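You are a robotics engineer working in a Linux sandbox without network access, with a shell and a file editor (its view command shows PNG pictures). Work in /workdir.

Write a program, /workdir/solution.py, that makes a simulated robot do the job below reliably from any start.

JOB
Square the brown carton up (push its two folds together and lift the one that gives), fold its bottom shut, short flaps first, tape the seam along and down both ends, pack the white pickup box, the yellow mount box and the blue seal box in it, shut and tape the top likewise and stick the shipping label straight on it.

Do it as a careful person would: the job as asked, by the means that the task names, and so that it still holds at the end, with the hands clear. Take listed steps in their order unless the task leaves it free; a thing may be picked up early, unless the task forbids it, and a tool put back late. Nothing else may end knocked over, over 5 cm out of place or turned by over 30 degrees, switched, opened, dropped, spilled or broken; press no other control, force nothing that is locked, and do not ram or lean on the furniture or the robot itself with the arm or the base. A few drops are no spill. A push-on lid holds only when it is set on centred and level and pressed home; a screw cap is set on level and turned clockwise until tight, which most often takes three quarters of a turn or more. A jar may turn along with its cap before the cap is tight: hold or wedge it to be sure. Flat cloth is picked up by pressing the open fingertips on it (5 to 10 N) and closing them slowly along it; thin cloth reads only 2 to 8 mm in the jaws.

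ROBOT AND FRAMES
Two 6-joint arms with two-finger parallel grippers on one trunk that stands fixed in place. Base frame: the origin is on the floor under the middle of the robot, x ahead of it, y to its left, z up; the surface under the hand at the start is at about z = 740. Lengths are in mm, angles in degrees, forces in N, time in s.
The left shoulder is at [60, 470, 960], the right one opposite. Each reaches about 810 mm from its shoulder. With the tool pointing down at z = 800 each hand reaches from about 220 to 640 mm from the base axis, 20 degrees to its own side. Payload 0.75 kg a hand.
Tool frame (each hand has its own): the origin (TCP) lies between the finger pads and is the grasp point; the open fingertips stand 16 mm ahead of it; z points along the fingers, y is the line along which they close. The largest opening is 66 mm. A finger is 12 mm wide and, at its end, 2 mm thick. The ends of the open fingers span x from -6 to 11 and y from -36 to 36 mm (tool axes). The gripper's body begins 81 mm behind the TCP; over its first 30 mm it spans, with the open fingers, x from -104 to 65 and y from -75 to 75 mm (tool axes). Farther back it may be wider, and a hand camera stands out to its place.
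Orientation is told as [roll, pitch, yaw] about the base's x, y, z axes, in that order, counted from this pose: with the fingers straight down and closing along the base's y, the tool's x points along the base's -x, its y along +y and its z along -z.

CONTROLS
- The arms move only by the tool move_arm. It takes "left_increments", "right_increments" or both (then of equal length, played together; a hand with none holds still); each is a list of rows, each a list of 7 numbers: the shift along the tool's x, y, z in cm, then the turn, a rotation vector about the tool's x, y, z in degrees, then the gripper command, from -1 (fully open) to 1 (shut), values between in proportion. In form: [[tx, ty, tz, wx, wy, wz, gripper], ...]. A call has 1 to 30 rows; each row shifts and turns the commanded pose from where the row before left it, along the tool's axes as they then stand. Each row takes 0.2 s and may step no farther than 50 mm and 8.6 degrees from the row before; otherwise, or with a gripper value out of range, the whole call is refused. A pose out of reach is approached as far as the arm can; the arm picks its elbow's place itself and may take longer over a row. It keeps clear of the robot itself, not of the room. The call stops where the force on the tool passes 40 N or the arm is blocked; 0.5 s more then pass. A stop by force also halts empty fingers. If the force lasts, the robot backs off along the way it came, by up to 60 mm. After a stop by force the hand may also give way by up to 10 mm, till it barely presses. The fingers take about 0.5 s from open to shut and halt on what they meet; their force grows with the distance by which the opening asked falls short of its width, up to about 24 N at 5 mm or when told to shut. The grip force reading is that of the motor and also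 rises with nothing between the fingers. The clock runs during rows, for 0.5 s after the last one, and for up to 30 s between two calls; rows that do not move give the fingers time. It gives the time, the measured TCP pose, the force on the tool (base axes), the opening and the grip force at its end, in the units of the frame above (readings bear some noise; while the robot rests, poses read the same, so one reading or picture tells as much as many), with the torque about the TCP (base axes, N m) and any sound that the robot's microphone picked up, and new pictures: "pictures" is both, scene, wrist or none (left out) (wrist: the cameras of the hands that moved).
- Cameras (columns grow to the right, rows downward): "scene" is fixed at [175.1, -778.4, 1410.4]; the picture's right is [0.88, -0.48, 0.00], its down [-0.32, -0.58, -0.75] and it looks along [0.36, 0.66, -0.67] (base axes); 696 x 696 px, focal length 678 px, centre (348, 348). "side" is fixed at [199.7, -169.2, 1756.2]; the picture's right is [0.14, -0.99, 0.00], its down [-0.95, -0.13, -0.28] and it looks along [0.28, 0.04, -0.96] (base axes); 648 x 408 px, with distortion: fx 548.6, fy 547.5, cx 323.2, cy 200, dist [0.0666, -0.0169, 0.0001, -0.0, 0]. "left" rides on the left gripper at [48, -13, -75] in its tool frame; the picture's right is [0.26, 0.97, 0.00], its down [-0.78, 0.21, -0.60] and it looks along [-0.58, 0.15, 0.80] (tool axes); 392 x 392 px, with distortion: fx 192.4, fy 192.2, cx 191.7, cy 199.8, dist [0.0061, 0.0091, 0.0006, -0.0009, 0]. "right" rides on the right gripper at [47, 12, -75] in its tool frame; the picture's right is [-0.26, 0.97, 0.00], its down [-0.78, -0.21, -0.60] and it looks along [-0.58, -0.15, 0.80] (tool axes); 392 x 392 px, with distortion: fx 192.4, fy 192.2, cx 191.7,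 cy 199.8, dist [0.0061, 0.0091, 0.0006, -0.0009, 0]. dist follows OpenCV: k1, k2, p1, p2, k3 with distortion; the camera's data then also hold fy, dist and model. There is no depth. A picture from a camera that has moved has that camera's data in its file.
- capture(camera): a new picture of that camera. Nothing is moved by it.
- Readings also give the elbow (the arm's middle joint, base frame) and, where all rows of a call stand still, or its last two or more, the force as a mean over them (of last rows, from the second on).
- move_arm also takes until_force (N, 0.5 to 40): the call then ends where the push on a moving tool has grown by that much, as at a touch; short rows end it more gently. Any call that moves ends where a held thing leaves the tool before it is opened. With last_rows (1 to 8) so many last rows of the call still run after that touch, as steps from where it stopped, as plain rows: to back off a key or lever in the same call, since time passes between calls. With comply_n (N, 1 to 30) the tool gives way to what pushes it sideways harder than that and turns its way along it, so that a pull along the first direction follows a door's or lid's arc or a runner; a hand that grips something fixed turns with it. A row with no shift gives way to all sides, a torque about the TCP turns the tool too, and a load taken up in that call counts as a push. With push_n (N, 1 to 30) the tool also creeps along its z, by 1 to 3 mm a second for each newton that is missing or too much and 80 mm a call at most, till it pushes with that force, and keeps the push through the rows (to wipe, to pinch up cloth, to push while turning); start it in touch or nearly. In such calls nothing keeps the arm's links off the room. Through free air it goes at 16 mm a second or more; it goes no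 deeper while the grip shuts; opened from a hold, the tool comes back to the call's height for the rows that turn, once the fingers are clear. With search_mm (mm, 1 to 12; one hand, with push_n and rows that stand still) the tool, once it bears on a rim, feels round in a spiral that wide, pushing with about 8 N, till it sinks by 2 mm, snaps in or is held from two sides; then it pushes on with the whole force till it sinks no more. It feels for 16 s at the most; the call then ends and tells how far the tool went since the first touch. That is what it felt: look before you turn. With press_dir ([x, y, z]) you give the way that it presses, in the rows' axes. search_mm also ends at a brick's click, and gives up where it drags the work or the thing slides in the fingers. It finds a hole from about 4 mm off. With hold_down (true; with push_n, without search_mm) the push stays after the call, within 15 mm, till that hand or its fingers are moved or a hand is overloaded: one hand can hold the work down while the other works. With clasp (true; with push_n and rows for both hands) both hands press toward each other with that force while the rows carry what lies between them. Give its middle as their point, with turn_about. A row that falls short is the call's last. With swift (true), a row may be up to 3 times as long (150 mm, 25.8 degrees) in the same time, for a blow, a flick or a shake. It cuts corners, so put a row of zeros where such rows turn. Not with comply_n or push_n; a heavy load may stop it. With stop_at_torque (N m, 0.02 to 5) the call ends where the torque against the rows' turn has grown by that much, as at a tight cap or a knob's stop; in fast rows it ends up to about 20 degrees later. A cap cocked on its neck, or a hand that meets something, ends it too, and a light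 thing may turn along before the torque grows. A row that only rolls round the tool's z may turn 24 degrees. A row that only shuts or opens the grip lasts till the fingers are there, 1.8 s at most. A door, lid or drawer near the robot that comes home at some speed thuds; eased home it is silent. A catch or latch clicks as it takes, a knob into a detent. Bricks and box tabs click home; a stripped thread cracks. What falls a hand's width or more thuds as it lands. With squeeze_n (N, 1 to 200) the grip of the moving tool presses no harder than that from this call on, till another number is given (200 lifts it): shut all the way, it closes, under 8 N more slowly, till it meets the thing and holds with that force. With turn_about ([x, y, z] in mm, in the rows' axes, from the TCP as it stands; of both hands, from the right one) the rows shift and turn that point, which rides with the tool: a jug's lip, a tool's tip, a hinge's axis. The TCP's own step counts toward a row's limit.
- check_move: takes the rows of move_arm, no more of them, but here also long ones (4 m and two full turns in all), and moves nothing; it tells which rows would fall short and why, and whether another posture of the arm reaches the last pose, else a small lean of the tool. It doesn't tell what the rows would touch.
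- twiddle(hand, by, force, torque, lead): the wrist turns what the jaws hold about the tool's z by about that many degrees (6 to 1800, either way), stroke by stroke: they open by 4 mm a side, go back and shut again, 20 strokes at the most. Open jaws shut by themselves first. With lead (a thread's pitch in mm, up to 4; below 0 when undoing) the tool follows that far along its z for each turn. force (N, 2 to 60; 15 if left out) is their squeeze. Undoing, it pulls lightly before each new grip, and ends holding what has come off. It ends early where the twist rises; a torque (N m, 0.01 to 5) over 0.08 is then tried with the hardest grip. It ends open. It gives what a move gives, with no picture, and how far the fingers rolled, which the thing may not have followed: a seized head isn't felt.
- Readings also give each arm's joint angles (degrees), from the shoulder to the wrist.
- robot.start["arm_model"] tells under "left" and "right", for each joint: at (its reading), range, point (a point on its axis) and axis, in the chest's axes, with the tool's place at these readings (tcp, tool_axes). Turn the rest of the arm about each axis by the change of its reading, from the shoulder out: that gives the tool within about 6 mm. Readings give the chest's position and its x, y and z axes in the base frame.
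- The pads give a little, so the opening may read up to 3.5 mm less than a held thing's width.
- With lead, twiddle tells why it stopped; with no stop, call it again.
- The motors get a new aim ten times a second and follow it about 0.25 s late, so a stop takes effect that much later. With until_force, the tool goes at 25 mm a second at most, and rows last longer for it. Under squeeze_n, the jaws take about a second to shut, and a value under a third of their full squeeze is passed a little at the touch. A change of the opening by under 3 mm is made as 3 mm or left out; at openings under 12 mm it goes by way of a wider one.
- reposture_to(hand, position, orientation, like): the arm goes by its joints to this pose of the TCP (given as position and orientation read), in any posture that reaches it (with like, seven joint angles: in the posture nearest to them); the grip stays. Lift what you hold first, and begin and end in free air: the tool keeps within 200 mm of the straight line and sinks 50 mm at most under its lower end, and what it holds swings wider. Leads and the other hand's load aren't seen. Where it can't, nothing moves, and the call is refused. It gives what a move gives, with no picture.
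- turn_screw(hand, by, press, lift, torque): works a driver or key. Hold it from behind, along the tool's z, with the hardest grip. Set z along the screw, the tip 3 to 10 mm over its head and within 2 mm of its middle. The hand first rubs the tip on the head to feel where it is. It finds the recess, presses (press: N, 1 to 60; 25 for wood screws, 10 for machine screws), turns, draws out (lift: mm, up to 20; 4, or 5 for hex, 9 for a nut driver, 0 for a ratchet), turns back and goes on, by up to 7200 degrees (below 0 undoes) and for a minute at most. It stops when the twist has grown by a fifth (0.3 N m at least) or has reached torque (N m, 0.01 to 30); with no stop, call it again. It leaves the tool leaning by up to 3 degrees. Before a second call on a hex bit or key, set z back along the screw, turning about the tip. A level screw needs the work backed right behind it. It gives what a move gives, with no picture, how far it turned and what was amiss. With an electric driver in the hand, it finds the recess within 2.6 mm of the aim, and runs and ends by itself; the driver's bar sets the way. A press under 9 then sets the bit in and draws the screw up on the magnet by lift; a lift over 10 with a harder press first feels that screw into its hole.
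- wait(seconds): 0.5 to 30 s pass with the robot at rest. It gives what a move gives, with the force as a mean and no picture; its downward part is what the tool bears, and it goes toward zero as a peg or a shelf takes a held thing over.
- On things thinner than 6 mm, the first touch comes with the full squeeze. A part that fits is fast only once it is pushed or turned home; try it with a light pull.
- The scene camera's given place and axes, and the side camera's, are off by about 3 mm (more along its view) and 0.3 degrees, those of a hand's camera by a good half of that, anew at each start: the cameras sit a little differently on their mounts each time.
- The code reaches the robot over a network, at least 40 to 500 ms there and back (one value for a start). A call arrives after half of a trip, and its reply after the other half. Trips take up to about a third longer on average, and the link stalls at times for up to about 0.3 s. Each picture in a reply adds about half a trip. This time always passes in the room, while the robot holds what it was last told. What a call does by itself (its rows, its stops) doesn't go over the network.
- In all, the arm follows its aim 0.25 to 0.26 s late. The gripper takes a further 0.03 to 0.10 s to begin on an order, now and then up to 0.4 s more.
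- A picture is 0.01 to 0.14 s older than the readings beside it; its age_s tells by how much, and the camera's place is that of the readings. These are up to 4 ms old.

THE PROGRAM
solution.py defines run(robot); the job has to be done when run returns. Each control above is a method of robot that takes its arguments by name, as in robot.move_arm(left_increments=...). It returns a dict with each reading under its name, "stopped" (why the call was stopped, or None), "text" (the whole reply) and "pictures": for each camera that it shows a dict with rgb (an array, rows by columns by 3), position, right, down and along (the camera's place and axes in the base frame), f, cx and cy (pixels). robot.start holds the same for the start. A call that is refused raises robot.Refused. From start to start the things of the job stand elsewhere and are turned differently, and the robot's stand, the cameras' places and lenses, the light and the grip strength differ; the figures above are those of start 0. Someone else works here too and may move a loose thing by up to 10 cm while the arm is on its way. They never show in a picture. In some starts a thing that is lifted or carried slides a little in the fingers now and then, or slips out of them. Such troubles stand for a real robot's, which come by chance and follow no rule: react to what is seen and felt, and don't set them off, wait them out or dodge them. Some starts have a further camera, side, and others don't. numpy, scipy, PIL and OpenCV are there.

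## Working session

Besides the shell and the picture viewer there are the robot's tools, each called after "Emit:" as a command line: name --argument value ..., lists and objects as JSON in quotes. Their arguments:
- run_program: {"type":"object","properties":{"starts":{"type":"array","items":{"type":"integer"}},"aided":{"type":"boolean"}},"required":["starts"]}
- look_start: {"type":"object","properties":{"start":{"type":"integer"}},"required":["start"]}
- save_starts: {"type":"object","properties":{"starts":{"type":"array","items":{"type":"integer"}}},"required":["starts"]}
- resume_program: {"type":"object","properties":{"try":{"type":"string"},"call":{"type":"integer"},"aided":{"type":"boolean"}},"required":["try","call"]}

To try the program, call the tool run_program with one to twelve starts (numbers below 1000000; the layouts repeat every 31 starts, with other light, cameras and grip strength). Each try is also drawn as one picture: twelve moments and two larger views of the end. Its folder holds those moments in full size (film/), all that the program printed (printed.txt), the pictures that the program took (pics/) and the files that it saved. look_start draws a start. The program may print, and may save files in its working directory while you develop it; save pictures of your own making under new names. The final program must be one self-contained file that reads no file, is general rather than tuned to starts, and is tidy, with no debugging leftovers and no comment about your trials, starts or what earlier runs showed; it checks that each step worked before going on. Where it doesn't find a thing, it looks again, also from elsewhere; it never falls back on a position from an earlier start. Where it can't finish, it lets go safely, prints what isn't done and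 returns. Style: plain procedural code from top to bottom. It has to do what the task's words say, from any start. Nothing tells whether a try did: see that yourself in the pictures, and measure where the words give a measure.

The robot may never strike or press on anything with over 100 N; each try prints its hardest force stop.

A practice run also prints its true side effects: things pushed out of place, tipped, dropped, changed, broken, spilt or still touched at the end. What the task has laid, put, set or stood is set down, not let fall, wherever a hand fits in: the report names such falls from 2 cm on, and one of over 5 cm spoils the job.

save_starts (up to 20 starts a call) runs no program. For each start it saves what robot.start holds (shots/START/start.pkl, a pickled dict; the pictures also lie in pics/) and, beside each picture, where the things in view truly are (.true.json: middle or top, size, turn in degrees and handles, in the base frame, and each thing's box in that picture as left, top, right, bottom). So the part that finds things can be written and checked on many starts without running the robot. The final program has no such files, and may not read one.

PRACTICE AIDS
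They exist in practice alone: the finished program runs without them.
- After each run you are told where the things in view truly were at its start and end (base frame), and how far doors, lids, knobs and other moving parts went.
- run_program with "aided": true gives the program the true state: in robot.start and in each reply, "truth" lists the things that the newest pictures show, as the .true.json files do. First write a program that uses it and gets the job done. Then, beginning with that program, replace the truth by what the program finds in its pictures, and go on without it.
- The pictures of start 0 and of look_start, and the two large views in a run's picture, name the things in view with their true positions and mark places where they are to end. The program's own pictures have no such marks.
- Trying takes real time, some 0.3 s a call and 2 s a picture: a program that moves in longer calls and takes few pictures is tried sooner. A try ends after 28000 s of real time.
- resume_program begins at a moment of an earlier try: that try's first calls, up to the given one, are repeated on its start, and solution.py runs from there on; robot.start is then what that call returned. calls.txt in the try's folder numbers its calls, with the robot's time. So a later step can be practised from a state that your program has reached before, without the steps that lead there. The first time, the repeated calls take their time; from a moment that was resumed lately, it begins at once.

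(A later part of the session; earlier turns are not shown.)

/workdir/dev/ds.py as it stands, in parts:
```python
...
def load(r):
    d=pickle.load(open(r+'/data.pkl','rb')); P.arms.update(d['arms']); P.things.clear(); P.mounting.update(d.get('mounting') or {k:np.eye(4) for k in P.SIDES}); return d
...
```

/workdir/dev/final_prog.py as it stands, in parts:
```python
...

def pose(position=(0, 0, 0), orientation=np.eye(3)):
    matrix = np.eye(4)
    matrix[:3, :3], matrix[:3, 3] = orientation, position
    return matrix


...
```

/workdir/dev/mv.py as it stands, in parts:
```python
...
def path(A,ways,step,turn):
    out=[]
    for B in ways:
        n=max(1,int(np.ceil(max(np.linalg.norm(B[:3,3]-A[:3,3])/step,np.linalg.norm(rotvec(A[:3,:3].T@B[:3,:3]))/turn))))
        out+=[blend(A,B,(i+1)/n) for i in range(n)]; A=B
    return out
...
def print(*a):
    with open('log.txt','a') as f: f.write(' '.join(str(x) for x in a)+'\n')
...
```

Emit:
run_program --starts '[217,218,219,220,221,222,223,224,225,226,227,228]' --aided false

```text
start 217: the program ran to its end; ended at 2142 s after 993 calls; force stops 0; side effects: none; picture: runs/095_start217/film.png
truly, at the start (base frame, mm): white pickup box middle [441.0, -453.0, 757.0], turned 178.0 degrees; brown carton inside top [458.0, -81.0, 818.0], turned -75.0 degrees; yellow mount box middle [413.0, 248.0, 760.0], turned -18.0 degrees; blue seal box middle [373.0, 132.0, 755.0], turned -160.0 degrees; shipping label middle [555.0, -451.0, 815.0], turned -97.0 degrees; brown carton back bottom flap middle [453.0, -238.0, 751.0], turned to 0.0 degrees (shut 90.0, open 0.0); brown carton right bottom flap middle [466.0, -271.0, 744.0], turned to -0.0 degrees (shut 90.0, open 0.0); brown carton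 back wall middle [539.0, -215.0, 751.0], turned to 178.0 degrees (shut 90.0, open 0.0); brown carton right wall middle [548.0, -249.0, 744.0], turned to 2.0 degrees (shut 90.0, open 0.0); label feeder middle [581.0, -455.0, 777.0], turned -97.0 degrees; brown carton right top flap middle [630.0, -228.0, 744.0], turned to -0.0 degrees (shut 90.0, open 0.0); brown carton back top flap middle [625.0, -193.0, 751.0], turned to 0.0 degrees (shut 90.0, open 0.0); brown carton front bottom flap middle [416.0, -93.0, 742.0], turned to 0.0 degrees (shut 90.0, open 0.0); brown carton left bottom flap middle [410.0, -58.0, 748.0], turned to 0.0 degrees (shut 90.0, open 0.0); brown carton left wall middle [493.0, -36.0, 748.0], turned to 2.0 degrees (shut 90.0, open 0.0); leaflet middle [790.0, -252.0, 873.0], turned -82.0 degrees
truly, at the end (base frame, mm): brown carton middle [491.0, 22.0, 792.0], turned -92.0 degrees; white pickup box middle [378.0, -19.0, 764.0], turned -91.0 degrees; brown carton inside top [414.0, 25.0, 748.0], turned -92.0 degrees; yellow mount box middle [444.0, -30.0, 767.0], turned 91.0 degrees; blue seal box middle [414.0, 79.0, 762.0], turned -92.0 degrees; shipping label middle [382.0, 26.0, 845.0], turned -2.0 degrees
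truly, parts that move: brown carton back bottom flap turns from 90 (shut) to 0 (open) degrees: 0 at the start, 0 to 90.3 on the way, 90 at the end; brown carton right bottom flap turns from 90 (shut) to 0 (open) degrees: -0 at the start, -0.8 to 101.5 on the way, 89.7 at the end; brown carton back wall turns from 90 (shut) to 0 (open) degrees: 178 at the start, 45 to 178 on the way, 91.6 at the end; brown carton right wall turns from 90 (shut) to 0 (open) degrees: 2 at the start, 2 to 135 on the way, 88.4 at the end; brown carton right top flap turns from 90 (shut) to 0 (open) degrees: -0 at the start, -0.6 to 99.7 on the way, 90 at the end; brown carton back top flap turns from 90 (shut) to 0 (open) degrees: 0 at the start, -35.2 to 90.3 on the way, 90.3 at the end; brown carton front bottom flap turns from 90 (shut) to 0 (open) degrees: 0 at the start, -4.5 to 90.3 on the way, 90 at the end; brown carton left bottom flap turns from 90 (shut) to 0 (open) degrees: 0 at the start, -0.1 to 103.9 on the way, 89.7 at the end
The carton is packed, taped and labelled.

start 218: the program ran to its end; ended at 1927 s after 1010 calls; force stops 0; side effects: none; picture: runs/095_start218/film.png
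truly, at the start (base frame, mm): brown carton middle [434.0, -104.0, 742.0], turned -70.0 degrees; white pickup box middle [380.0, -488.0, 757.0], turned -118.0 degrees; brown carton inside top [392.0, -119.0, 818.0], turned -70.0 degrees; yellow mount box middle [325.0, 210.0, 760.0], turned 48.0 degrees; blue seal box middle [310.0, 308.0, 755.0], turned -84.0 degrees; shipping label middle [520.0, -428.0, 815.0], turned -123.0 degrees; brown carton back bottom flap middle [401.0, -275.0, 751.0], turned to 0.0 degrees (shut 90.0, open 0.0); brown carton right bottom flap middle [416.0, -306.0, 744.0], turned to -0.0 degrees (shut 90.0, open 0.0); brown carton back wall middle [484.0, -245.0, 751.0], turned to 178.0 degrees (shut 90.0, open 0.0); brown carton left wall middle [422.0, -71.0, 748.0], turned to 2.0 degrees (shut 90.0, open 0.0); label feeder middle [541.0, -442.0, 777.0], turned -123.0 degrees; brown carton left bottom flap middle [342.0, -99.0, 748.0], turned to 0.0 degrees (shut 90.0, open 0.0); brown carton front bottom flap middle [350.0, -134.0, 742.0], turned to 0.0 degrees (shut 90.0, open 0.0); brown carton back top flap middle [568.0, -215.0, 751.0], turned to 0.0 degrees (shut 90.0, open 0.0); brown carton left top flap middle [502.0, -42.0, 748.0], turned to 0.0 degrees (shut 90.0, open 0.0); red tape gun middle [475.0, 234.0, 769.0], turned -98.0 degrees
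truly, at the end (base frame, mm): brown carton middle [469.0, -55.0, 792.0], turned -94.0 degrees; white pickup box middle [359.0, -85.0, 764.0], turned 85.0 degrees; brown carton inside top [393.0, -49.0, 748.0], turned -94.0 degrees; yellow mount box middle [426.0, -102.0, 767.0], turned -93.0 degrees; blue seal box middle [401.0, 8.0, 762.0], turned 175.0 degrees; shipping label middle [349.0, -57.0, 845.0], turned -6.0 degrees; label feeder middle [541.0, -442.0, 777.0], turned -124.0 degrees
truly, parts that move: brown carton back bottom flap turns from 90 (shut) to 0 (open) degrees: 0 at the start, 0 to 90.3 on the way, 90 at the end; brown carton right bottom flap turns from 90 (shut) to 0 (open) degrees: -0 at the start, -0.1 to 103.4 on the way, 89.7 at the end; brown carton back wall turns from 90 (shut) to 0 (open) degrees: 178 at the start, 45 to 178 on the way, 92.6 at the end; brown carton left wall turns from 90 (shut) to 0 (open) degrees: 2 at the start, 2 to 135 on the way, 87.4 at the end; brown carton left bottom flap turns from 90 (shut) to 0 (open) degrees: 0 at the start, -0.3 to 105.6 on the way, 89.7 at the end; brown carton front bottom flap turns from 90 (shut) to 0 (open) degrees: 0 at the start, -3.6 to 90.4 on the way, 90 at the end; brown carton back top flap turns from 90 (shut) to 0 (open) degrees: 0 at the start, -35.1 to 90.3 on the way, 90.3 at the end; brown carton left top flap turns from 90 (shut) to 0 (open) degrees: 0 at the start, -0.2 to 102.4 on the way, 89.9 at the end
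Taking it up again: the tape gun slipped out of the left hand.
The carton is packed, taped and labelled.

start 219: the program ran to its end; ended at 1847 s after 966 calls; force stops 0; side effects: none; picture: runs/095_start219/film.png
truly, at the start (base frame, mm): brown carton middle [405.0, -81.0, 742.0], turned -77.0 degrees; white pickup box middle [318.0, -412.0, 757.0], turned -163.0 degrees; brown carton inside top [362.0, -92.0, 818.0], turned -77.0 degrees; yellow mount box middle [306.0, 227.0, 760.0], turned -35.0 degrees; blue seal box middle [303.0, 104.0, 755.0], turned -80.0 degrees; shipping label middle [443.0, -417.0, 815.0], turned -95.0 degrees; label feeder middle [469.0, -420.0, 777.0], turned -95.0 degrees; brown carton left wall middle [397.0, -47.0, 748.0], turned to 2.0 degrees (shut 90.0, open 0.0); brown carton left bottom flap middle [314.0, -67.0, 748.0], turned to 0.0 degrees (shut 90.0, open 0.0); brown carton back bottom flap middle [353.0, -248.0, 751.0], turned to 0.0 degrees (shut 90.0, open 0.0); red tape gun middle [487.0, 218.0, 769.0], turned -103.0 degrees; brown carton left top flap middle [480.0, -28.0, 748.0], turned to 0.0 degrees (shut 90.0, open 0.0); brown carton front bottom flap middle [319.0, -102.0, 742.0], turned to 0.0 degrees (shut 90.0, open 0.0); brown carton back wall middle [440.0, -227.0, 751.0], turned to 178.0 degrees (shut 90.0, open 0.0); brown carton front top flap middle [492.0, -61.0, 742.0], turned to 0.0 degrees (shut 90.0, open 0.0); brown carton right top flap middle [531.0, -242.0, 744.0], turned to -0.0 degrees (shut 90.0, open 0.0)
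truly, at the end (base frame, mm): brown carton middle [465.0, -110.0, 792.0], turned -92.0 degrees; white pickup box middle [355.0, -152.0, 764.0], turned -92.0 degrees; brown carton inside top [388.0, -107.0, 748.0], turned -92.0 degrees; yellow mount box middle [417.0, -159.0, 767.0], turned 87.0 degrees; blue seal box middle [390.0, -52.0, 762.0], turned -90.0 degrees; shipping label middle [356.0, -111.0, 845.0], turned -2.0 degrees; label feeder middle [469.0, -420.0, 777.0], turned -95.0 degrees; brown carton right top flap middle [385.0, -184.0, 839.0], turned to 90.0 degrees (shut 90.0, open 0.0); brown carton right wall middle [385.0, -222.0, 792.0], turned to 87.4 degrees (shut 90.0, open 0.0)
truly, parts that move: brown carton left wall turns from 90 (shut) to 0 (open) degrees: 2 at the start, 2 to 135 on the way, 87.4 at the end; brown carton left bottom flap turns from 90 (shut) to 0 (open) degrees: 0 at the start, 0 to 102 on the way, 89.7 at the end; brown carton back bottom flap turns from 90 (shut) to 0 (open) degrees: 0 at the start, 0 to 90.3 on the way, 90 at the end; brown carton left top flap turns from 90 (shut) to 0 (open) degrees: 0 at the start, -0.4 to 99.9 on the way, 90 at the end; brown carton front bottom flap turns from 90 (shut) to 0 (open) degrees: 0 at the start, -3.4 to 90.3 on the way, 90 at the end; brown carton back wall turns from 90 (shut) to 0 (open) degrees: 178 at the start, 45 to 178 on the way, 92.6 at the end; brown carton front top flap turns from 90 (shut) to 0 (open) degrees: 0 at the start, -38.7 to 90.3 on the way, 90.2 at the end; brown carton right top flap turns from 90 (shut) to 0 (open) degrees: -0 at the start, -0.5 to 99.8 on the way, 90 at the end
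The carton is packed, taped and labelled.

start 220: the program ran to its end; ended at 2112 s after 976 calls; force stops 0; side effects: none; picture: runs/095_start220/film.png
truly, at the start (base frame, mm): brown carton middle [400.0, -39.0, 742.0], turned -97.0 degrees; white pickup box middle [340.0, -482.0, 757.0], turned 82.0 degrees; brown carton inside top [356.0, -34.0, 818.0], turned -97.0 degrees; yellow mount box middle [386.0, 313.0, 760.0], turned -56.0 degrees; blue seal box middle [302.0, 142.0, 755.0], turned 148.0 degrees; shipping label middle [460.0, -442.0, 815.0], turned -89.0 degrees; brown carton back wall middle [382.0, -188.0, 751.0], turned to 178.0 degrees (shut 90.0, open 0.0); brown carton back top flap middle [470.0, -199.0, 751.0], turned to 0.0 degrees (shut 90.0, open 0.0); brown carton back bottom flap middle [293.0, -177.0, 751.0], turned to 0.0 degrees (shut 90.0, open 0.0); brown carton left bottom flap middle [320.0, 6.0, 748.0], turned to 0.0 degrees (shut 90.0, open 0.0); brown carton front bottom flap middle [312.0, -28.0, 742.0], turned to 0.0 degrees (shut 90.0, open 0.0); brown carton left wall middle [404.0, -4.0, 748.0], turned to 2.0 degrees (shut 90.0, open 0.0); label feeder middle [486.0, -441.0, 777.0], turned -89.0 degrees; brown carton front top flap middle [488.0, -50.0, 742.0], turned to 0.0 degrees (shut 90.0, open 0.0); brown carton left top flap middle [489.0, -15.0, 748.0], turned to 0.0 degrees (shut 90.0, open 0.0)
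truly, at the end (base frame, mm): brown carton middle [462.0, -45.0, 792.0], turned -90.0 degrees; white pickup box middle [352.0, -89.0, 764.0], turned -90.0 degrees; brown carton inside top [385.0, -45.0, 748.0], turned -90.0 degrees; yellow mount box middle [423.0, -100.0, 767.0], turned 91.0 degrees; blue seal box middle [387.0, 9.0, 762.0], turned 89.0 degrees; shipping label middle [351.0, -49.0, 845.0], turned 0.0 degrees; label feeder middle [486.0, -441.0, 777.0], turned -89.0 degrees
truly, parts that move: brown carton back wall turns from 90 (shut) to 0 (open) degrees: 178 at the start, 45 to 178 on the way, 92.6 at the end; brown carton back top flap turns from 90 (shut) to 0 (open) degrees: 0 at the start, -35.4 to 90.3 on the way, 90.3 at the end; brown carton back bottom flap turns from 90 (shut) to 0 (open) degrees: 0 at the start, 0 to 90.3 on the way, 90 at the end; brown carton left bottom flap turns from 90 (shut) to 0 (open) degrees: 0 at the start, -0.2 to 101.4 on the way, 89.7 at the end; brown carton front bottom flap turns from 90 (shut) to 0 (open) degrees: 0 at the start, -3.7 to 90.3 on the way, 90 at the end; brown carton left wall turns from 90 (shut) to 0 (open) degrees: 2 at the start, 2 to 135 on the way, 87.4 at the end; brown carton front top flap turns from 90 (shut) to 0 (open) degrees: 0 at the start, -41.5 to 90.3 on the way, 90.2 at the end; brown carton left top flap turns from 90 (shut) to 0 (open) degrees: 0 at the start, -0.3 to 99.7 on the way, 90 at the end
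Taking it up again: the yellow box slipped out of the left hand.
The carton is packed, taped and labelled.

start 221: the program ran to its end; ended at 1930 s after 993 calls; force stops 0; side effects: none; picture: runs/095_start221/film.png
truly, at the start (base frame, mm): brown carton middle [476.0, -45.0, 742.0], turned -112.0 degrees; white pickup box middle [287.0, -346.0, 757.0], turned -19.0 degrees; brown carton inside top [435.0, -28.0, 818.0], turned -112.0 degrees; yellow mount box middle [249.0, 361.0, 760.0], turned -107.0 degrees; blue seal box middle [251.0, 14.0, 755.0], turned -152.0 degrees; shipping label middle [444.0, -407.0, 815.0], turned -91.0 degrees; brown carton left bottom flap middle [410.0, 19.0, 748.0], turned to 0.0 degrees (shut 90.0, open 0.0); red tape gun middle [394.0, 294.0, 769.0], turned -89.0 degrees; brown carton front bottom flap middle [393.0, -12.0, 742.0], turned to 0.0 degrees (shut 90.0, open 0.0); brown carton back wall middle [421.0, -184.0, 751.0], turned to 178.0 degrees (shut 90.0, open 0.0); brown carton back bottom flap middle [338.0, -151.0, 751.0], turned to 0.0 degrees (shut 90.0, open 0.0); brown carton back top flap middle [503.0, -217.0, 751.0], turned to 0.0 degrees (shut 90.0, open 0.0); brown carton left wall middle [489.0, -12.0, 748.0], turned to 2.0 degrees (shut 90.0, open 0.0); label feeder middle [470.0, -408.0, 777.0], turned -91.0 degrees; brown carton left top flap middle [568.0, -43.0, 748.0], turned to 0.0 degrees (shut 90.0, open 0.0); brown carton front top flap middle [559.0, -77.0, 742.0], turned to 0.0 degrees (shut 90.0, open 0.0)
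truly, at the end (base frame, mm): brown carton middle [467.0, -44.0, 792.0], turned -91.0 degrees; white pickup box middle [358.0, -90.0, 764.0], turned 88.0 degrees; brown carton inside top [391.0, -42.0, 748.0], turned -91.0 degrees; yellow mount box middle [425.0, -99.0, 767.0], turned -93.0 degrees; blue seal box middle [394.0, 11.0, 762.0], turned 179.0 degrees; shipping label middle [358.0, -49.0, 845.0], turned -2.0 degrees; label feeder middle [470.0, -408.0, 777.0], turned -91.0 degrees; red tape gun middle [394.0, 294.0, 769.0], turned -89.0 degrees
truly, parts that move: brown carton left bottom flap turns from 90 (shut) to 0 (open) degrees: 0 at the start, -0.7 to 102.2 on the way, 89.7 at the end; brown carton front bottom flap turns from 90 (shut) to 0 (open) degrees: 0 at the start, -4.3 to 90.3 on the way, 90 at the end; brown carton back wall turns from 90 (shut) to 0 (open) degrees: 178 at the start, 45 to 178 on the way, 92.6 at the end; brown carton back bottom flap turns from 90 (shut) to 0 (open) degrees: 0 at the start, 0 to 90.3 on the way, 90 at the end; brown carton back top flap turns from 90 (shut) to 0 (open) degrees: 0 at the start, -32.9 to 90.3 on the way, 90.3 at the end; brown carton left wall turns from 90 (shut) to 0 (open) degrees: 2 at the start, 2 to 135 on the way, 87.4 at the end; brown carton left top flap turns from 90 (shut) to 0 (open) degrees: 0 at the start, -1.1 to 99.9 on the way, 90 at the end; brown carton front top flap turns from 90 (shut) to 0 (open) degrees: 0 at the start, -39.8 to 90.3 on the way, 90.2 at the end
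Could not pack the boxes: the white box slipped out of the right hand.
The carton is packed, taped and labelled.

start 222: the program ran to its end; ended at 2355 s after 1135 calls; force stops 0; side effects: none; picture: runs/095_start222/film.png
truly, at the start (base frame, mm): brown carton middle [460.0, -75.0, 742.0], turned -90.0 degrees; white pickup box middle [364.0, -401.0, 757.0], turned 100.0 degrees; brown carton inside top [415.0, -75.0, 818.0], turned -90.0 degrees; yellow mount box middle [383.0, 258.0, 760.0], turned -71.0 degrees; blue seal box middle [341.0, 111.0, 755.0], turned -126.0 degrees; shipping label middle [490.0, -450.0, 815.0], turned -90.0 degrees; brown carton back wall middle [460.0, -225.0, 751.0], turned to 178.0 degrees (shut 90.0, open 0.0); brown carton back bottom flap middle [371.0, -225.0, 751.0], turned to 0.0 degrees (shut 90.0, open 0.0); label feeder middle [516.0, -450.0, 777.0], turned -90.0 degrees; brown carton back top flap middle [549.0, -225.0, 751.0], turned to 0.0 degrees (shut 90.0, open 0.0); brown carton left bottom flap middle [375.0, -40.0, 748.0], turned to 0.0 degrees (shut 90.0, open 0.0); brown carton front bottom flap middle [371.0, -75.0, 742.0], turned to 0.0 degrees (shut 90.0, open 0.0); brown carton front top flap middle [549.0, -75.0, 742.0], turned to 0.0 degrees (shut 90.0, open 0.0); brown carton left wall middle [460.0, -40.0, 748.0], turned to 2.0 degrees (shut 90.0, open 0.0); brown carton left top flap middle [545.0, -40.0, 748.0], turned to 0.0 degrees (shut 90.0, open 0.0); red tape gun middle [524.0, 231.0, 769.0], turned -80.0 degrees
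truly, at the end (base frame, mm): brown carton middle [466.0, 8.0, 792.0], turned -92.0 degrees; white pickup box middle [352.0, -34.0, 764.0], turned -91.0 degrees; brown carton inside top [389.0, 11.0, 748.0], turned -92.0 degrees; yellow mount box middle [421.0, -45.0, 767.0], turned 87.0 degrees; blue seal box middle [393.0, 63.0, 762.0], turned 179.0 degrees; shipping label middle [357.0, 6.0, 845.0], turned -1.0 degrees; label feeder middle [516.0, -450.0, 777.0], turned -90.0 degrees
truly, parts that move: brown carton back wall turns from 90 (shut) to 0 (open) degrees: 178 at the start, 45 to 178 on the way, 92.6 at the end; brown carton back bottom flap turns from 90 (shut) to 0 (open) degrees: 0 at the start, -0.3 to 90.3 on the way, 90 at the end; brown carton back top flap turns from 90 (shut) to 0 (open) degrees: 0 at the start, -35 to 90.3 on the way, 90.3 at the end; brown carton left bottom flap turns from 90 (shut) to 0 (open) degrees: 0 at the start, -0.6 to 100.8 on the way, 89.7 at the end; brown carton front bottom flap turns from 90 (shut) to 0 (open) degrees: 0 at the start, -3.8 to 90.3 on the way, 90 at the end; brown carton front top flap turns from 90 (shut) to 0 (open) degrees: 0 at the start, -37.7 to 90.3 on the way, 90.2 at the end; brown carton left wall turns from 90 (shut) to 0 (open) degrees: 2 at the start, 2 to 135 on the way, 87.4 at the end; brown carton left top flap turns from 90 (shut) to 0 (open) degrees: 0 at the start, 0 to 100 on the way, 90 at the end
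The carton is packed, taped and labelled.

start 223: the program ran to its end; ended at 1794 s after 958 calls; force stops 0; side effects: none; picture: runs/095_start223/film.png
truly, at the start (base frame, mm): brown carton middle [509.0, -112.0, 742.0], turned -105.0 degrees; white pickup box middle [442.0, -482.0, 757.0], turned 73.0 degrees; brown carton inside top [466.0, -101.0, 818.0], turned -105.0 degrees; yellow mount box middle [405.0, 211.0, 760.0], turned 155.0 degrees; blue seal box middle [411.0, 115.0, 755.0], turned 85.0 degrees; shipping label middle [613.0, -426.0, 815.0], turned -96.0 degrees; brown carton back wall middle [471.0, -257.0, 751.0], turned to 178.0 degrees (shut 90.0, open 0.0); brown carton back top flap middle [557.0, -280.0, 751.0], turned to 0.0 degrees (shut 90.0, open 0.0); brown carton left bottom flap middle [436.0, -57.0, 748.0], turned to 0.0 degrees (shut 90.0, open 0.0); brown carton back bottom flap middle [385.0, -235.0, 751.0], turned to 0.0 degrees (shut 90.0, open 0.0); label feeder middle [639.0, -429.0, 777.0], turned -96.0 degrees; brown carton front bottom flap middle [423.0, -90.0, 742.0], turned to 0.0 degrees (shut 90.0, open 0.0); brown carton left wall middle [518.0, -78.0, 748.0], turned to 2.0 degrees (shut 90.0, open 0.0); brown carton front top flap middle [595.0, -135.0, 742.0], turned to 0.0 degrees (shut 90.0, open 0.0); brown carton left top flap middle [600.0, -100.0, 748.0], turned to 0.0 degrees (shut 90.0, open 0.0); red tape gun middle [627.0, 249.0, 769.0], turned -84.0 degrees
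truly, at the end (base frame, mm): brown carton middle [493.0, 26.0, 792.0], turned -92.0 degrees; white pickup box middle [382.0, -12.0, 764.0], turned -93.0 degrees; yellow mount box middle [449.0, -25.0, 767.0], turned -92.0 degrees; blue seal box middle [420.0, 83.0, 762.0], turned -2.0 degrees; shipping label middle [386.0, 27.0, 845.0], turned -2.0 degrees
truly, parts that move: brown carton back wall turns from 90 (shut) to 0 (open) degrees: 178 at the start, 45 to 178 on the way, 92.6 at the end; brown carton back top flap turns from 90 (shut) to 0 (open) degrees: 0 at the start, -32.9 to 90.3 on the way, 90.3 at the end; brown carton left bottom flap turns from 90 (shut) to 0 (open) degrees: 0 at the start, 0 to 101.5 on the way, 89.7 at the end; brown carton back bottom flap turns from 90 (shut) to 0 (open) degrees: 0 at the start, -0.2 to 90.3 on the way, 90 at the end; brown carton front bottom flap turns from 90 (shut) to 0 (open) degrees: 0 at the start, -3.7 to 90.3 on the way, 90 at the end; brown carton left wall turns from 90 (shut) to 0 (open) degrees: 2 at the start, 2 to 135 on the way, 87.4 at the end; brown carton front top flap turns from 90 (shut) to 0 (open) degrees: 0 at the start, -38.7 to 90.3 on the way, 90.2 at the end; brown carton left top flap turns from 90 (shut) to 0 (open) degrees: 0 at the start, -0.6 to 99.7 on the way, 90 at the end
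The carton is packed, taped and labelled.

start 224: the program ran to its end; ended at 1933 s after 928 calls; force stops 0; side effects: none; picture: runs/095_start224/film.png
truly, at the start (base frame, mm): brown carton middle [460.0, 75.0, 742.0], turned -90.0 degrees; white pickup box middle [398.0, -383.0, 757.0], turned 113.0 degrees; brown carton inside top [415.0, 75.0, 818.0], turned -90.0 degrees; yellow mount box middle [371.0, 434.0, 760.0], turned 31.0 degrees; blue seal box middle [345.0, 225.0, 755.0], turned -74.0 degrees; shipping label middle [490.0, -300.0, 815.0], turned -90.0 degrees; brown carton left bottom flap middle [375.0, 110.0, 748.0], turned to 0.0 degrees (shut 90.0, open 0.0); brown carton left wall middle [460.0, 110.0, 748.0], turned to 2.0 degrees (shut 90.0, open 0.0); brown carton front bottom flap middle [371.0, 75.0, 742.0], turned to 0.0 degrees (shut 90.0, open 0.0); brown carton back bottom flap middle [371.0, -75.0, 751.0], turned to 0.0 degrees (shut 90.0, open 0.0); brown carton left top flap middle [545.0, 110.0, 748.0], turned to 0.0 degrees (shut 90.0, open 0.0); brown carton front top flap middle [549.0, 75.0, 742.0], turned to 0.0 degrees (shut 90.0, open 0.0); brown carton back wall middle [460.0, -75.0, 751.0], turned to 178.0 degrees (shut 90.0, open 0.0); red tape gun middle [524.0, 381.0, 769.0], turned -80.0 degrees; brown carton back top flap middle [549.0, -75.0, 751.0], turned to 0.0 degrees (shut 90.0, open 0.0); label feeder middle [516.0, -300.0, 777.0], turned -90.0 degrees
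truly, at the end (base frame, mm): brown carton middle [464.0, 7.0, 792.0], turned -92.0 degrees; white pickup box middle [352.0, -37.0, 764.0], turned -92.0 degrees; brown carton inside top [387.0, 10.0, 748.0], turned -92.0 degrees; yellow mount box middle [419.0, -46.0, 767.0], turned -93.0 degrees; blue seal box middle [389.0, 62.0, 762.0], turned 178.0 degrees; shipping label middle [355.0, 7.0, 845.0], turned -2.0 degrees
truly, parts that move: brown carton left bottom flap turns from 90 (shut) to 0 (open) degrees: 0 at the start, 0 to 102.1 on the way, 89.7 at the end; brown carton left wall turns from 90 (shut) to 0 (open) degrees: 2 at the start, 2 to 135 on the way, 87.4 at the end; brown carton front bottom flap turns from 90 (shut) to 0 (open) degrees: 0 at the start, -3.5 to 90.3 on the way, 90 at the end; brown carton back bottom flap turns from 90 (shut) to 0 (open) degrees: 0 at the start, 0 to 90.3 on the way, 90 at the end; brown carton left top flap turns from 90 (shut) to 0 (open) degrees: 0 at the start, -0.2 to 99.7 on the way, 90 at the end; brown carton front top flap turns from 90 (shut) to 0 (open) degrees: 0 at the start, -37.9 to 90.3 on the way, 90.2 at the end; brown carton back wall turns from 90 (shut) to 0 (open) degrees: 178 at the start, 45 to 178 on the way, 92.6 at the end; brown carton back top flap turns from 90 (shut) to 0 (open) degrees: 0 at the start, -33.6 to 90.3 on the way, 90.3 at the end
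The carton is packed, taped and labelled.

start 225: the program ran to its end; ended at 1734 s after 901 calls; force stops 0; side effects: none; picture: runs/095_start225/film.png
truly, at the start (base frame, mm): brown carton middle [443.0, 37.0, 742.0], turned -80.0 degrees; white pickup box middle [434.0, -318.0, 757.0], turned -114.0 degrees; brown carton inside top [399.0, 29.0, 818.0], turned -80.0 degrees; yellow mount box middle [485.0, 354.0, 760.0], turned -49.0 degrees; blue seal box middle [413.0, 200.0, 755.0], turned -87.0 degrees; shipping label middle [607.0, -313.0, 815.0], turned -113.0 degrees; brown carton back bottom flap middle [381.0, -126.0, 751.0], turned to 0.0 degrees (shut 90.0, open 0.0); brown carton back wall middle [468.0, -111.0, 751.0], turned to 178.0 degrees (shut 90.0, open 0.0); brown carton back top flap middle [556.0, -96.0, 751.0], turned to 0.0 degrees (shut 90.0, open 0.0); brown carton front bottom flap middle [356.0, 22.0, 742.0], turned to 0.0 degrees (shut 90.0, open 0.0); brown carton left bottom flap middle [354.0, 57.0, 748.0], turned to 0.0 degrees (shut 90.0, open 0.0); brown carton left wall middle [437.0, 72.0, 748.0], turned to 2.0 degrees (shut 90.0, open 0.0); label feeder middle [631.0, -323.0, 777.0], turned -113.0 degrees; brown carton front top flap middle [531.0, 52.0, 742.0], turned to 0.0 degrees (shut 90.0, open 0.0); brown carton left top flap middle [521.0, 86.0, 748.0], turned to 0.0 degrees (shut 90.0, open 0.0)
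truly, at the end (base frame, mm): brown carton middle [494.0, 28.0, 792.0], turned -92.0 degrees; white pickup box middle [384.0, -16.0, 764.0], turned 87.0 degrees; brown carton inside top [417.0, 31.0, 748.0], turned -92.0 degrees; yellow mount box middle [449.0, -23.0, 767.0], turned 87.0 degrees; blue seal box middle [421.0, 86.0, 762.0], turned 179.0 degrees; shipping label middle [386.0, 32.0, 845.0], turned -2.0 degrees
truly, parts that move: brown carton back bottom flap turns from 90 (shut) to 0 (open) degrees: 0 at the start, -0.6 to 90.3 on the way, 90 at the end; brown carton back wall turns from 90 (shut) to 0 (open) degrees: 178 at the start, 45 to 178 on the way, 92.6 at the end; brown carton back top flap turns from 90 (shut) to 0 (open) degrees: 0 at the start, -32 to 90.3 on the way, 90.3 at the end; brown carton front bottom flap turns from 90 (shut) to 0 (open) degrees: 0 at the start, -3.8 to 90.3 on the way, 90 at the end; brown carton left bottom flap turns from 90 (shut) to 0 (open) degrees: 0 at the start, -0.1 to 100.1 on the way, 89.7 at the end; brown carton left wall turns from 90 (shut) to 0 (open) degrees: 2 at the start, 2 to 135 on the way, 87.4 at the end; brown carton front top flap turns from 90 (shut) to 0 (open) degrees: 0 at the start, -39.4 to 90.3 on the way, 90.2 at the end; brown carton left top flap turns from 90 (shut) to 0 (open) degrees: 0 at the start, 0 to 99.9 on the way, 90 at the end
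The carton is packed, taped and labelled.

start 226: the program ran to its end; ended at 1944 s after 940 calls; force stops 0; side effects: none; picture: runs/095_start226/film.png
truly, at the start (base frame, mm): brown carton middle [402.0, -2.0, 742.0], turned -88.0 degrees; white pickup box middle [359.0, -340.0, 757.0], turned -74.0 degrees; brown carton inside top [358.0, -3.0, 818.0], turned -88.0 degrees; yellow mount box middle [294.0, 331.0, 760.0], turned 106.0 degrees; blue seal box middle [379.0, 214.0, 755.0], turned -120.0 degrees; shipping label middle [485.0, -380.0, 815.0], turned -99.0 degrees; brown carton back bottom flap middle [320.0, -155.0, 751.0], turned to 0.0 degrees (shut 90.0, open 0.0); brown carton back wall middle [408.0, -151.0, 751.0], turned to 178.0 degrees (shut 90.0, open 0.0); brown carton front bottom flap middle [313.0, -5.0, 742.0], turned to 0.0 degrees (shut 90.0, open 0.0); brown carton left bottom flap middle [316.0, 30.0, 748.0], turned to 0.0 degrees (shut 90.0, open 0.0); brown carton back top flap middle [497.0, -148.0, 751.0], turned to 0.0 degrees (shut 90.0, open 0.0); brown carton left wall middle [401.0, 34.0, 748.0], turned to 2.0 degrees (shut 90.0, open 0.0); brown carton front top flap middle [491.0, 2.0, 742.0], turned to 0.0 degrees (shut 90.0, open 0.0); brown carton left top flap middle [486.0, 37.0, 748.0], turned to 0.0 degrees (shut 90.0, open 0.0); leaflet middle [675.0, -55.0, 873.0], turned -94.0 degrees; label feeder middle [511.0, -384.0, 777.0], turned -99.0 degrees
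truly, at the end (base frame, mm): brown carton middle [471.0, 9.0, 792.0], turned -92.0 degrees; white pickup box middle [361.0, -25.0, 764.0], turned 90.0 degrees; brown carton inside top [394.0, 12.0, 748.0], turned -92.0 degrees; yellow mount box middle [429.0, -41.0, 767.0], turned -93.0 degrees; blue seal box middle [399.0, 68.0, 762.0], turned -91.0 degrees; shipping label middle [364.0, 7.0, 845.0], turned -2.0 degrees; label feeder middle [511.0, -384.0, 777.0], turned -99.0 degrees
truly, parts that move: brown carton back bottom flap turns from 90 (shut) to 0 (open) degrees: 0 at the start, 0 to 90.3 on the way, 90 at the end; brown carton back wall turns from 90 (shut) to 0 (open) degrees: 178 at the start, 45 to 178 on the way, 92.6 at the end; brown carton front bottom flap turns from 90 (shut) to 0 (open) degrees: 0 at the start, -3.9 to 90.3 on the way, 90 at the end; brown carton left bottom flap turns from 90 (shut) to 0 (open) degrees: 0 at the start, 0 to 102.6 on the way, 89.7 at the end; brown carton back top flap turns from 90 (shut) to 0 (open) degrees: 0 at the start, -33.3 to 90.3 on the way, 90.3 at the end; brown carton left wall turns from 90 (shut) to 0 (open) degrees: 2 at the start, 2 to 135 on the way, 87.4 at the end; brown carton front top flap turns from 90 (shut) to 0 (open) degrees: 0 at the start, -38.1 to 90.3 on the way, 90.2 at the end; brown carton left top flap turns from 90 (shut) to 0 (open) degrees: 0 at the start, -0.4 to 100.2 on the way, 90 at the end
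The carton is packed, taped and labelled.

start 227: the program ran to its end; ended at 1896 s after 962 calls; force stops 0; side effects: none; picture: runs/095_start227/film.png
truly, at the start (base frame, mm): white pickup box middle [309.0, -508.0, 757.0], turned -71.0 degrees; brown carton inside top [344.0, -109.0, 818.0], turned -87.0 degrees; yellow mount box middle [366.0, 218.0, 760.0], turned 34.0 degrees; blue seal box middle [341.0, 96.0, 755.0], turned -35.0 degrees; shipping label middle [568.0, -398.0, 815.0], turned -95.0 degrees; brown carton back wall middle [396.0, -257.0, 751.0], turned to 178.0 degrees (shut 90.0, open 0.0); brown carton back top flap middle [484.0, -252.0, 751.0], turned to 0.0 degrees (shut 90.0, open 0.0); label feeder middle [594.0, -400.0, 777.0], turned -95.0 degrees; brown carton back bottom flap middle [307.0, -261.0, 751.0], turned to 0.0 degrees (shut 90.0, open 0.0); brown carton left bottom flap middle [302.0, -76.0, 748.0], turned to 0.0 degrees (shut 90.0, open 0.0); brown carton left wall middle [387.0, -72.0, 748.0], turned to 2.0 degrees (shut 90.0, open 0.0); brown carton front bottom flap middle [300.0, -111.0, 742.0], turned to 0.0 degrees (shut 90.0, open 0.0); brown carton front top flap middle [477.0, -102.0, 742.0], turned to 0.0 degrees (shut 90.0, open 0.0); brown carton left top flap middle [471.0, -68.0, 748.0], turned to 0.0 degrees (shut 90.0, open 0.0); red tape gun middle [549.0, 229.0, 769.0], turned -78.0 degrees
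truly, at the end (base frame, mm): brown carton middle [470.0, 2.0, 792.0], turned -93.0 degrees; white pickup box middle [361.0, -28.0, 764.0], turned 88.0 degrees; yellow mount box middle [426.0, -43.0, 767.0], turned 89.0 degrees; blue seal box middle [397.0, 66.0, 762.0], turned -92.0 degrees; shipping label middle [362.0, 6.0, 845.0], turned -3.0 degrees
truly, parts that move: brown carton back wall turns from 90 (shut) to 0 (open) degrees: 178 at the start, 45 to 178 on the way, 92.5 at the end; brown carton back top flap turns from 90 (shut) to 0 (open) degrees: 0 at the start, -31.9 to 90.3 on the way, 90.3 at the end; brown carton back bottom flap turns from 90 (shut) to 0 (open) degrees: 0 at the start, -1.1 to 90.3 on the way, 90 at the end; brown carton left bottom flap turns from 90 (shut) to 0 (open) degrees: 0 at the start, 0 to 100.1 on the way, 89.7 at the end; brown carton left wall turns from 90 (shut) to 0 (open) degrees: 2 at the start, 2 to 135 on the way, 87.5 at the end; brown carton front bottom flap turns from 90 (shut) to 0 (open) degrees: 0 at the start, -2.8 to 90.3 on the way, 90 at the end; brown carton front top flap turns from 90 (shut) to 0 (open) degrees: 0 at the start, -40.6 to 90.3 on the way, 90.2 at the end; brown carton left top flap turns from 90 (shut) to 0 (open) degrees: 0 at the start, -0.6 to 100.5 on the way, 90 at the end
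Taking it up again: the yellow box slipped out of the left hand.
The carton is packed, taped and labelled.

start 228: the program ran to its end; ended at 1780 s after 941 calls; force stops 0; side effects: none; picture: runs/095_start228/film.png
truly, at the start (base frame, mm): white pickup box middle [414.0, -323.0, 757.0], turned -148.0 degrees; brown carton inside top [394.0, 25.0, 818.0], turned -88.0 degrees; yellow mount box middle [362.0, 305.0, 760.0], turned 116.0 degrees; blue seal box middle [354.0, 201.0, 755.0], turned -170.0 degrees; shipping label middle [575.0, -299.0, 815.0], turned -72.0 degrees; brown carton back bottom flap middle [354.0, -126.0, 751.0], turned to 0.0 degrees (shut 90.0, open 0.0); brown carton right bottom flap middle [358.0, -161.0, 744.0], turned to -0.0 degrees (shut 90.0, open 0.0); brown carton back wall middle [442.0, -123.0, 751.0], turned to 178.0 degrees (shut 90.0, open 0.0); brown carton left bottom flap middle [353.0, 59.0, 748.0], turned to 0.0 degrees (shut 90.0, open 0.0); brown carton right wall middle [443.0, -159.0, 744.0], turned to 2.0 degrees (shut 90.0, open 0.0); brown carton front bottom flap middle [350.0, 24.0, 742.0], turned to 0.0 degrees (shut 90.0, open 0.0); brown carton left wall middle [438.0, 61.0, 748.0], turned to 2.0 degrees (shut 90.0, open 0.0); brown carton back top flap middle [531.0, -121.0, 751.0], turned to 0.0 degrees (shut 90.0, open 0.0); brown carton right top flap middle [528.0, -156.0, 744.0], turned to -0.0 degrees (shut 90.0, open 0.0); brown carton left top flap middle [522.0, 64.0, 748.0], turned to 0.0 degrees (shut 90.0, open 0.0); brown carton front top flap middle [527.0, 29.0, 742.0], turned to 0.0 degrees (shut 90.0, open 0.0)
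truly, at the end (base frame, mm): brown carton middle [465.0, 11.0, 792.0], turned -92.0 degrees; white pickup box middle [356.0, -31.0, 764.0], turned 88.0 degrees; brown carton inside top [388.0, 13.0, 748.0], turned -92.0 degrees; yellow mount box middle [420.0, -41.0, 767.0], turned -92.0 degrees; blue seal box middle [391.0, 71.0, 762.0], turned -91.0 degrees; shipping label middle [355.0, 10.0, 845.0], turned -1.0 degrees
truly, parts that move: brown carton back bottom flap turns from 90 (shut) to 0 (open) degrees: 0 at the start, 0 to 90.3 on the way, 90 at the end; brown carton right bottom flap turns from 90 (shut) to 0 (open) degrees: -0 at the start, -0 to 103.2 on the way, 89.7 at the end; brown carton back wall turns from 90 (shut) to 0 (open) degrees: 178 at the start, 45 to 178 on the way, 92 at the end; brown carton left bottom flap turns from 90 (shut) to 0 (open) degrees: 0 at the start, -0.5 to 103.4 on the way, 89.7 at the end; brown carton right wall turns from 90 (shut) to 0 (open) degrees: 2 at the start, 2 to 135 on the way, 88 at the end; brown carton front bottom flap turns from 90 (shut) to 0 (open) degrees: 0 at the start, -3.3 to 90.3 on the way, 90 at the end; brown carton left wall turns from 90 (shut) to 0 (open) degrees: 2 at the start, 2 to 135 on the way, 88 at the end; brown carton back top flap turns from 90 (shut) to 0 (open) degrees: 0 at the start, -32.2 to 90.3 on the way, 90.3 at the end
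The carton is packed, taped and labelled.
```

```bash
cd /workdir; ls runs/095_start217 runs/095_start217/film; ls runs/095_start217/pics | wc -l; ls runs/095_start217/pics | grep png | tr '\n' ' '; cat dev/pv.py; python3 -c "
import cv2; print(cv2.imread('/workdir/runs/095_start217/film.png').shape)"
```

```text
runs/095_start217:
calls.txt
film
film.png
pics
printed.txt
solution.py

runs/095_start217/film:
00_0s.png
01_60s.png
02_105s.png
03_204s.png
04_331s.png
05_516s.png
06_723s.png
07_997s.png
08_1236s.png
09_1529s.png
10_1795s.png
11_2142s.png
204
000_left.png 000_right.png 000_scene.png 000_side.png 006_left.png 009_left.png 013_left.png 016_left.png 020_left.png 026_right.png 030_right.png 033_right.png 037_right.png 040_right.png 045_right.png 049_right.png 053_right.png 057_right.png 064_right.png 068_right.png 072_right.png 081_left.png 085_left.png 088_left.png 092_left.png 095_left.png 099_left.png 102_left.png 1035_left.png 1039_left.png 1043_left.png 109_right.png 115_left.png 118_left.png 123_left.png 130_left.png 149_left.png 156_left.png 174_left.png 179_left.png 197_left.png 203_right.png 225_right.png 230_left.png 254_left.png 260_right.png 283_left.png 288_right.png 322_left.png 327_right.png 353_right.png 359_left.png 384_right.png 389_left.png 404_right.png 409_left.png 435_left.png 440_right.png 474_left.png 477_left.png 480_left.png 484_left.png 542_right.png 548_left.png 567_right.png 573_left.png 578_left.png 581_left.png 586_right.png 589_right.png 611_right.png 617_left.png 641_right.png 646_left.png 663_right.png 668_left.png 674_right.png 678_right.png 699_left.png 704_left.png 724_left.png 733_left.png 753_left.png 758_right.png 774_right.png 779_left.png 802_right.png 807_left.png 824_left.png 829_right.png 863_left.png 868_left.png 927_right.png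 932_left.png 951_left.png 956_right.png 962_left.png 965_left.png 971_right.png 974_right.png 979_right.png 990_right.png # pv.py RUN from to : montage of the program's own pictures
import sys,glob,cv2,numpy as np,os
d=glob.glob(f'/workdir/runs/{sys.argv[1]}*')[0]; a,b=map(int,sys.argv[2:4]); s=int(os.environ.get('S',390)); n=int(os.environ.get('N',4))
F=sorted((int(os.path.basename(f).split('_')[0]),f) for f in glob.glob(d+'/pics/*.png'))
F=[x for x in F if a<=x[0]<=b]; w=np.zeros((s*((len(F)+n-1)//n),s*n,3),np.uint8)
for i,(c,f) in enumerate(F):
    im=cv2.resize(cv2.imread(f),(s,s),interpolation=cv2.INTER_CUBIC); cv2.putText(im,os.path.basename(f)[:-4],(5,22),0,.7,(0,0,255),2); w[s*(i//n):s*(i//n+1),s*(i%n):s*(i%n+1)]=im
cv2.imwrite('/tmp/a.png',w); print([c for c,_ in F])
(1000, 1280, 3)
```

View /workdir/runs/095_start222/film.png

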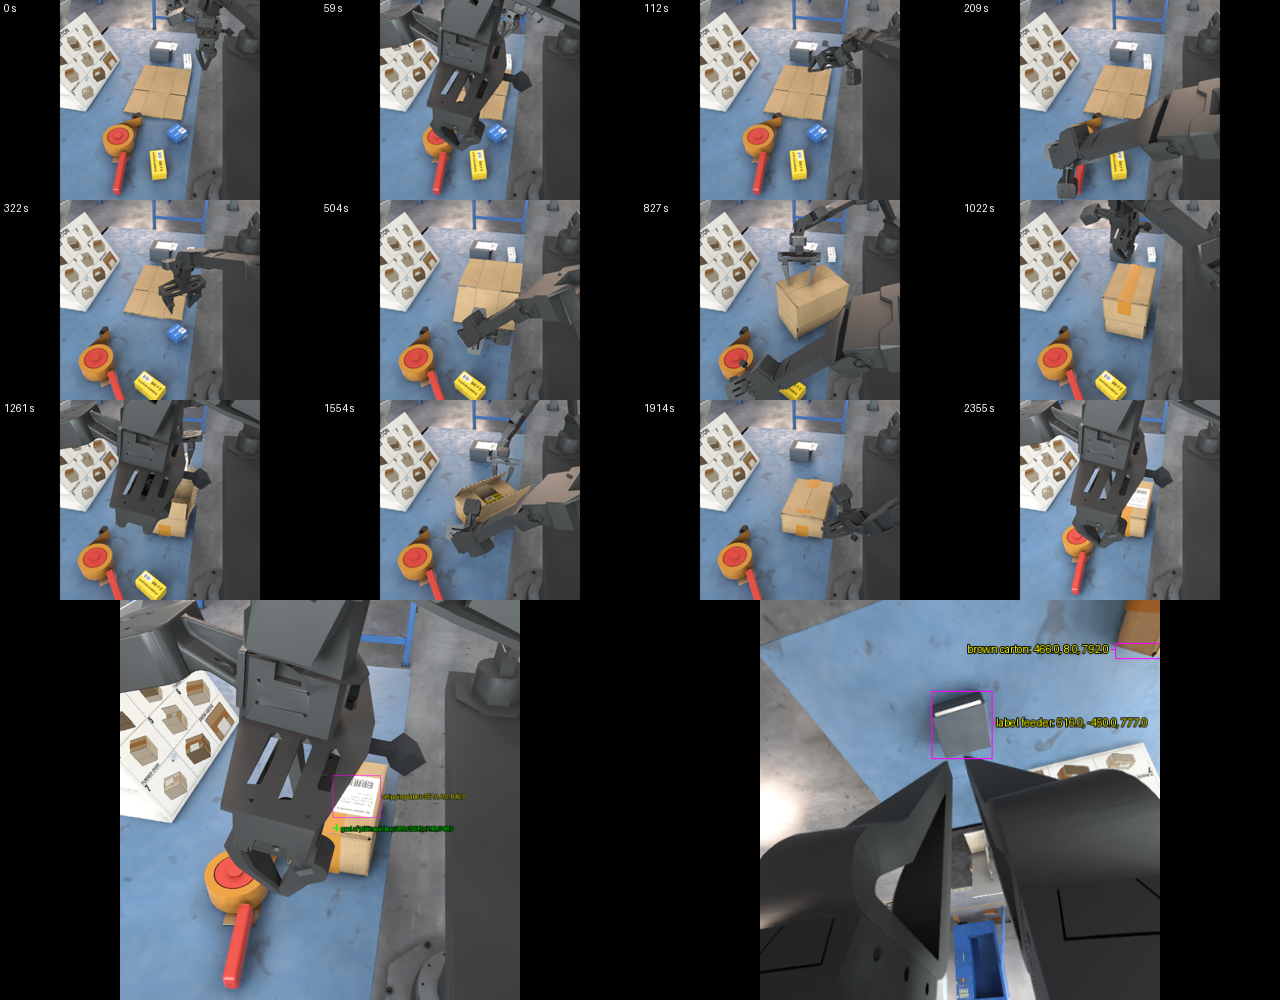

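```bash
cd /workdir; cat > dev/chk.py <<'E'
# chk.py RUN [first n] : montage of the tape checks (bottom, top) and the label of each try
import sys,glob,cv2,json,numpy as np,os
S=int(os.environ.get('S',215)); rows=[]
dirs=sorted(glob.glob(f'/workdir/runs/{sys.argv[1]}*'),key=lambda d:int(d.split('start')[1]))
if len(sys.argv)>2: dirs=dirs[int(sys.argv[2]):int(sys.argv[2])+int(sys.argv[3])]
for d in dirs:
    F=sorted((int(os.path.basename(f).split('_')[0]),f) for f in glob.glob(d+'/pics/*.png')); F=[x for x in F if x[0]>200]
    J=[json.load(open(f[:-4]+'.json')) for _,f in F]; side=[f.split('_')[-1][0] for _,f in F]
    checks=[i for i in range(len(F)-3) if side[i:i+4]==list('llrr') and F[i+3][0]-F[i][0]<22 and abs(J[i]['position'][0]-400)<140 and J[i]['position'][1]>J[i+1]['position'][1]+50>J[i+3]['position'][1]+50>J[i+2]['position'][1]+50 and J[i]['position'][1]-J[i+2]['position'][1]<760 and J[i]['position'][2]<1110]
    bottom=[i for i in checks if J[i]['position'][2]>J[checks[0]]['position'][2]-35]; top=[i for i in checks if i not in bottom]
    print(d.split('start')[1],'bottom',[F[i][0] for i in bottom],'top',[F[i][0] for i in top])
    pick=[]
    for c in (bottom,top): pick+=[c[-1],c[-1]+1,c[-1]+2] if c else [None]*3
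    lab=[i for i in range(top[-1]+4,len(F)) if side[i]=='l' and abs(J[i]['position'][1])<170 and J[i]['position'][2]<1130 and J[i]['position'][0]<420] if top else []
    pick.append(lab[-1] if lab else None); row=[]
    for i in pick:
        im=np.zeros((S,S,3),np.uint8) if i is None else cv2.resize(cv2.imread(F[i][1])[:300,46:346],(S,S),interpolation=cv2.INTER_AREA)
        if i is not None: cv2.putText(im,d.split('start')[1]+' '+str(F[i][0]),(3,S-6),0,.5,(0,0,255),1)
        row.append(im)
    rows.append(np.hstack(row))
cv2.imwrite('/tmp/a.png',np.vstack(rows))
E
python3 dev/chk.py 095 0 6
```

```text
217 bottom [962] top []
218 bottom [551] top [943]
219 bottom [913] top []
220 bottom [533] top [920]
221 bottom [517] top [935]
222 bottom [545] top [955, 1110]
```

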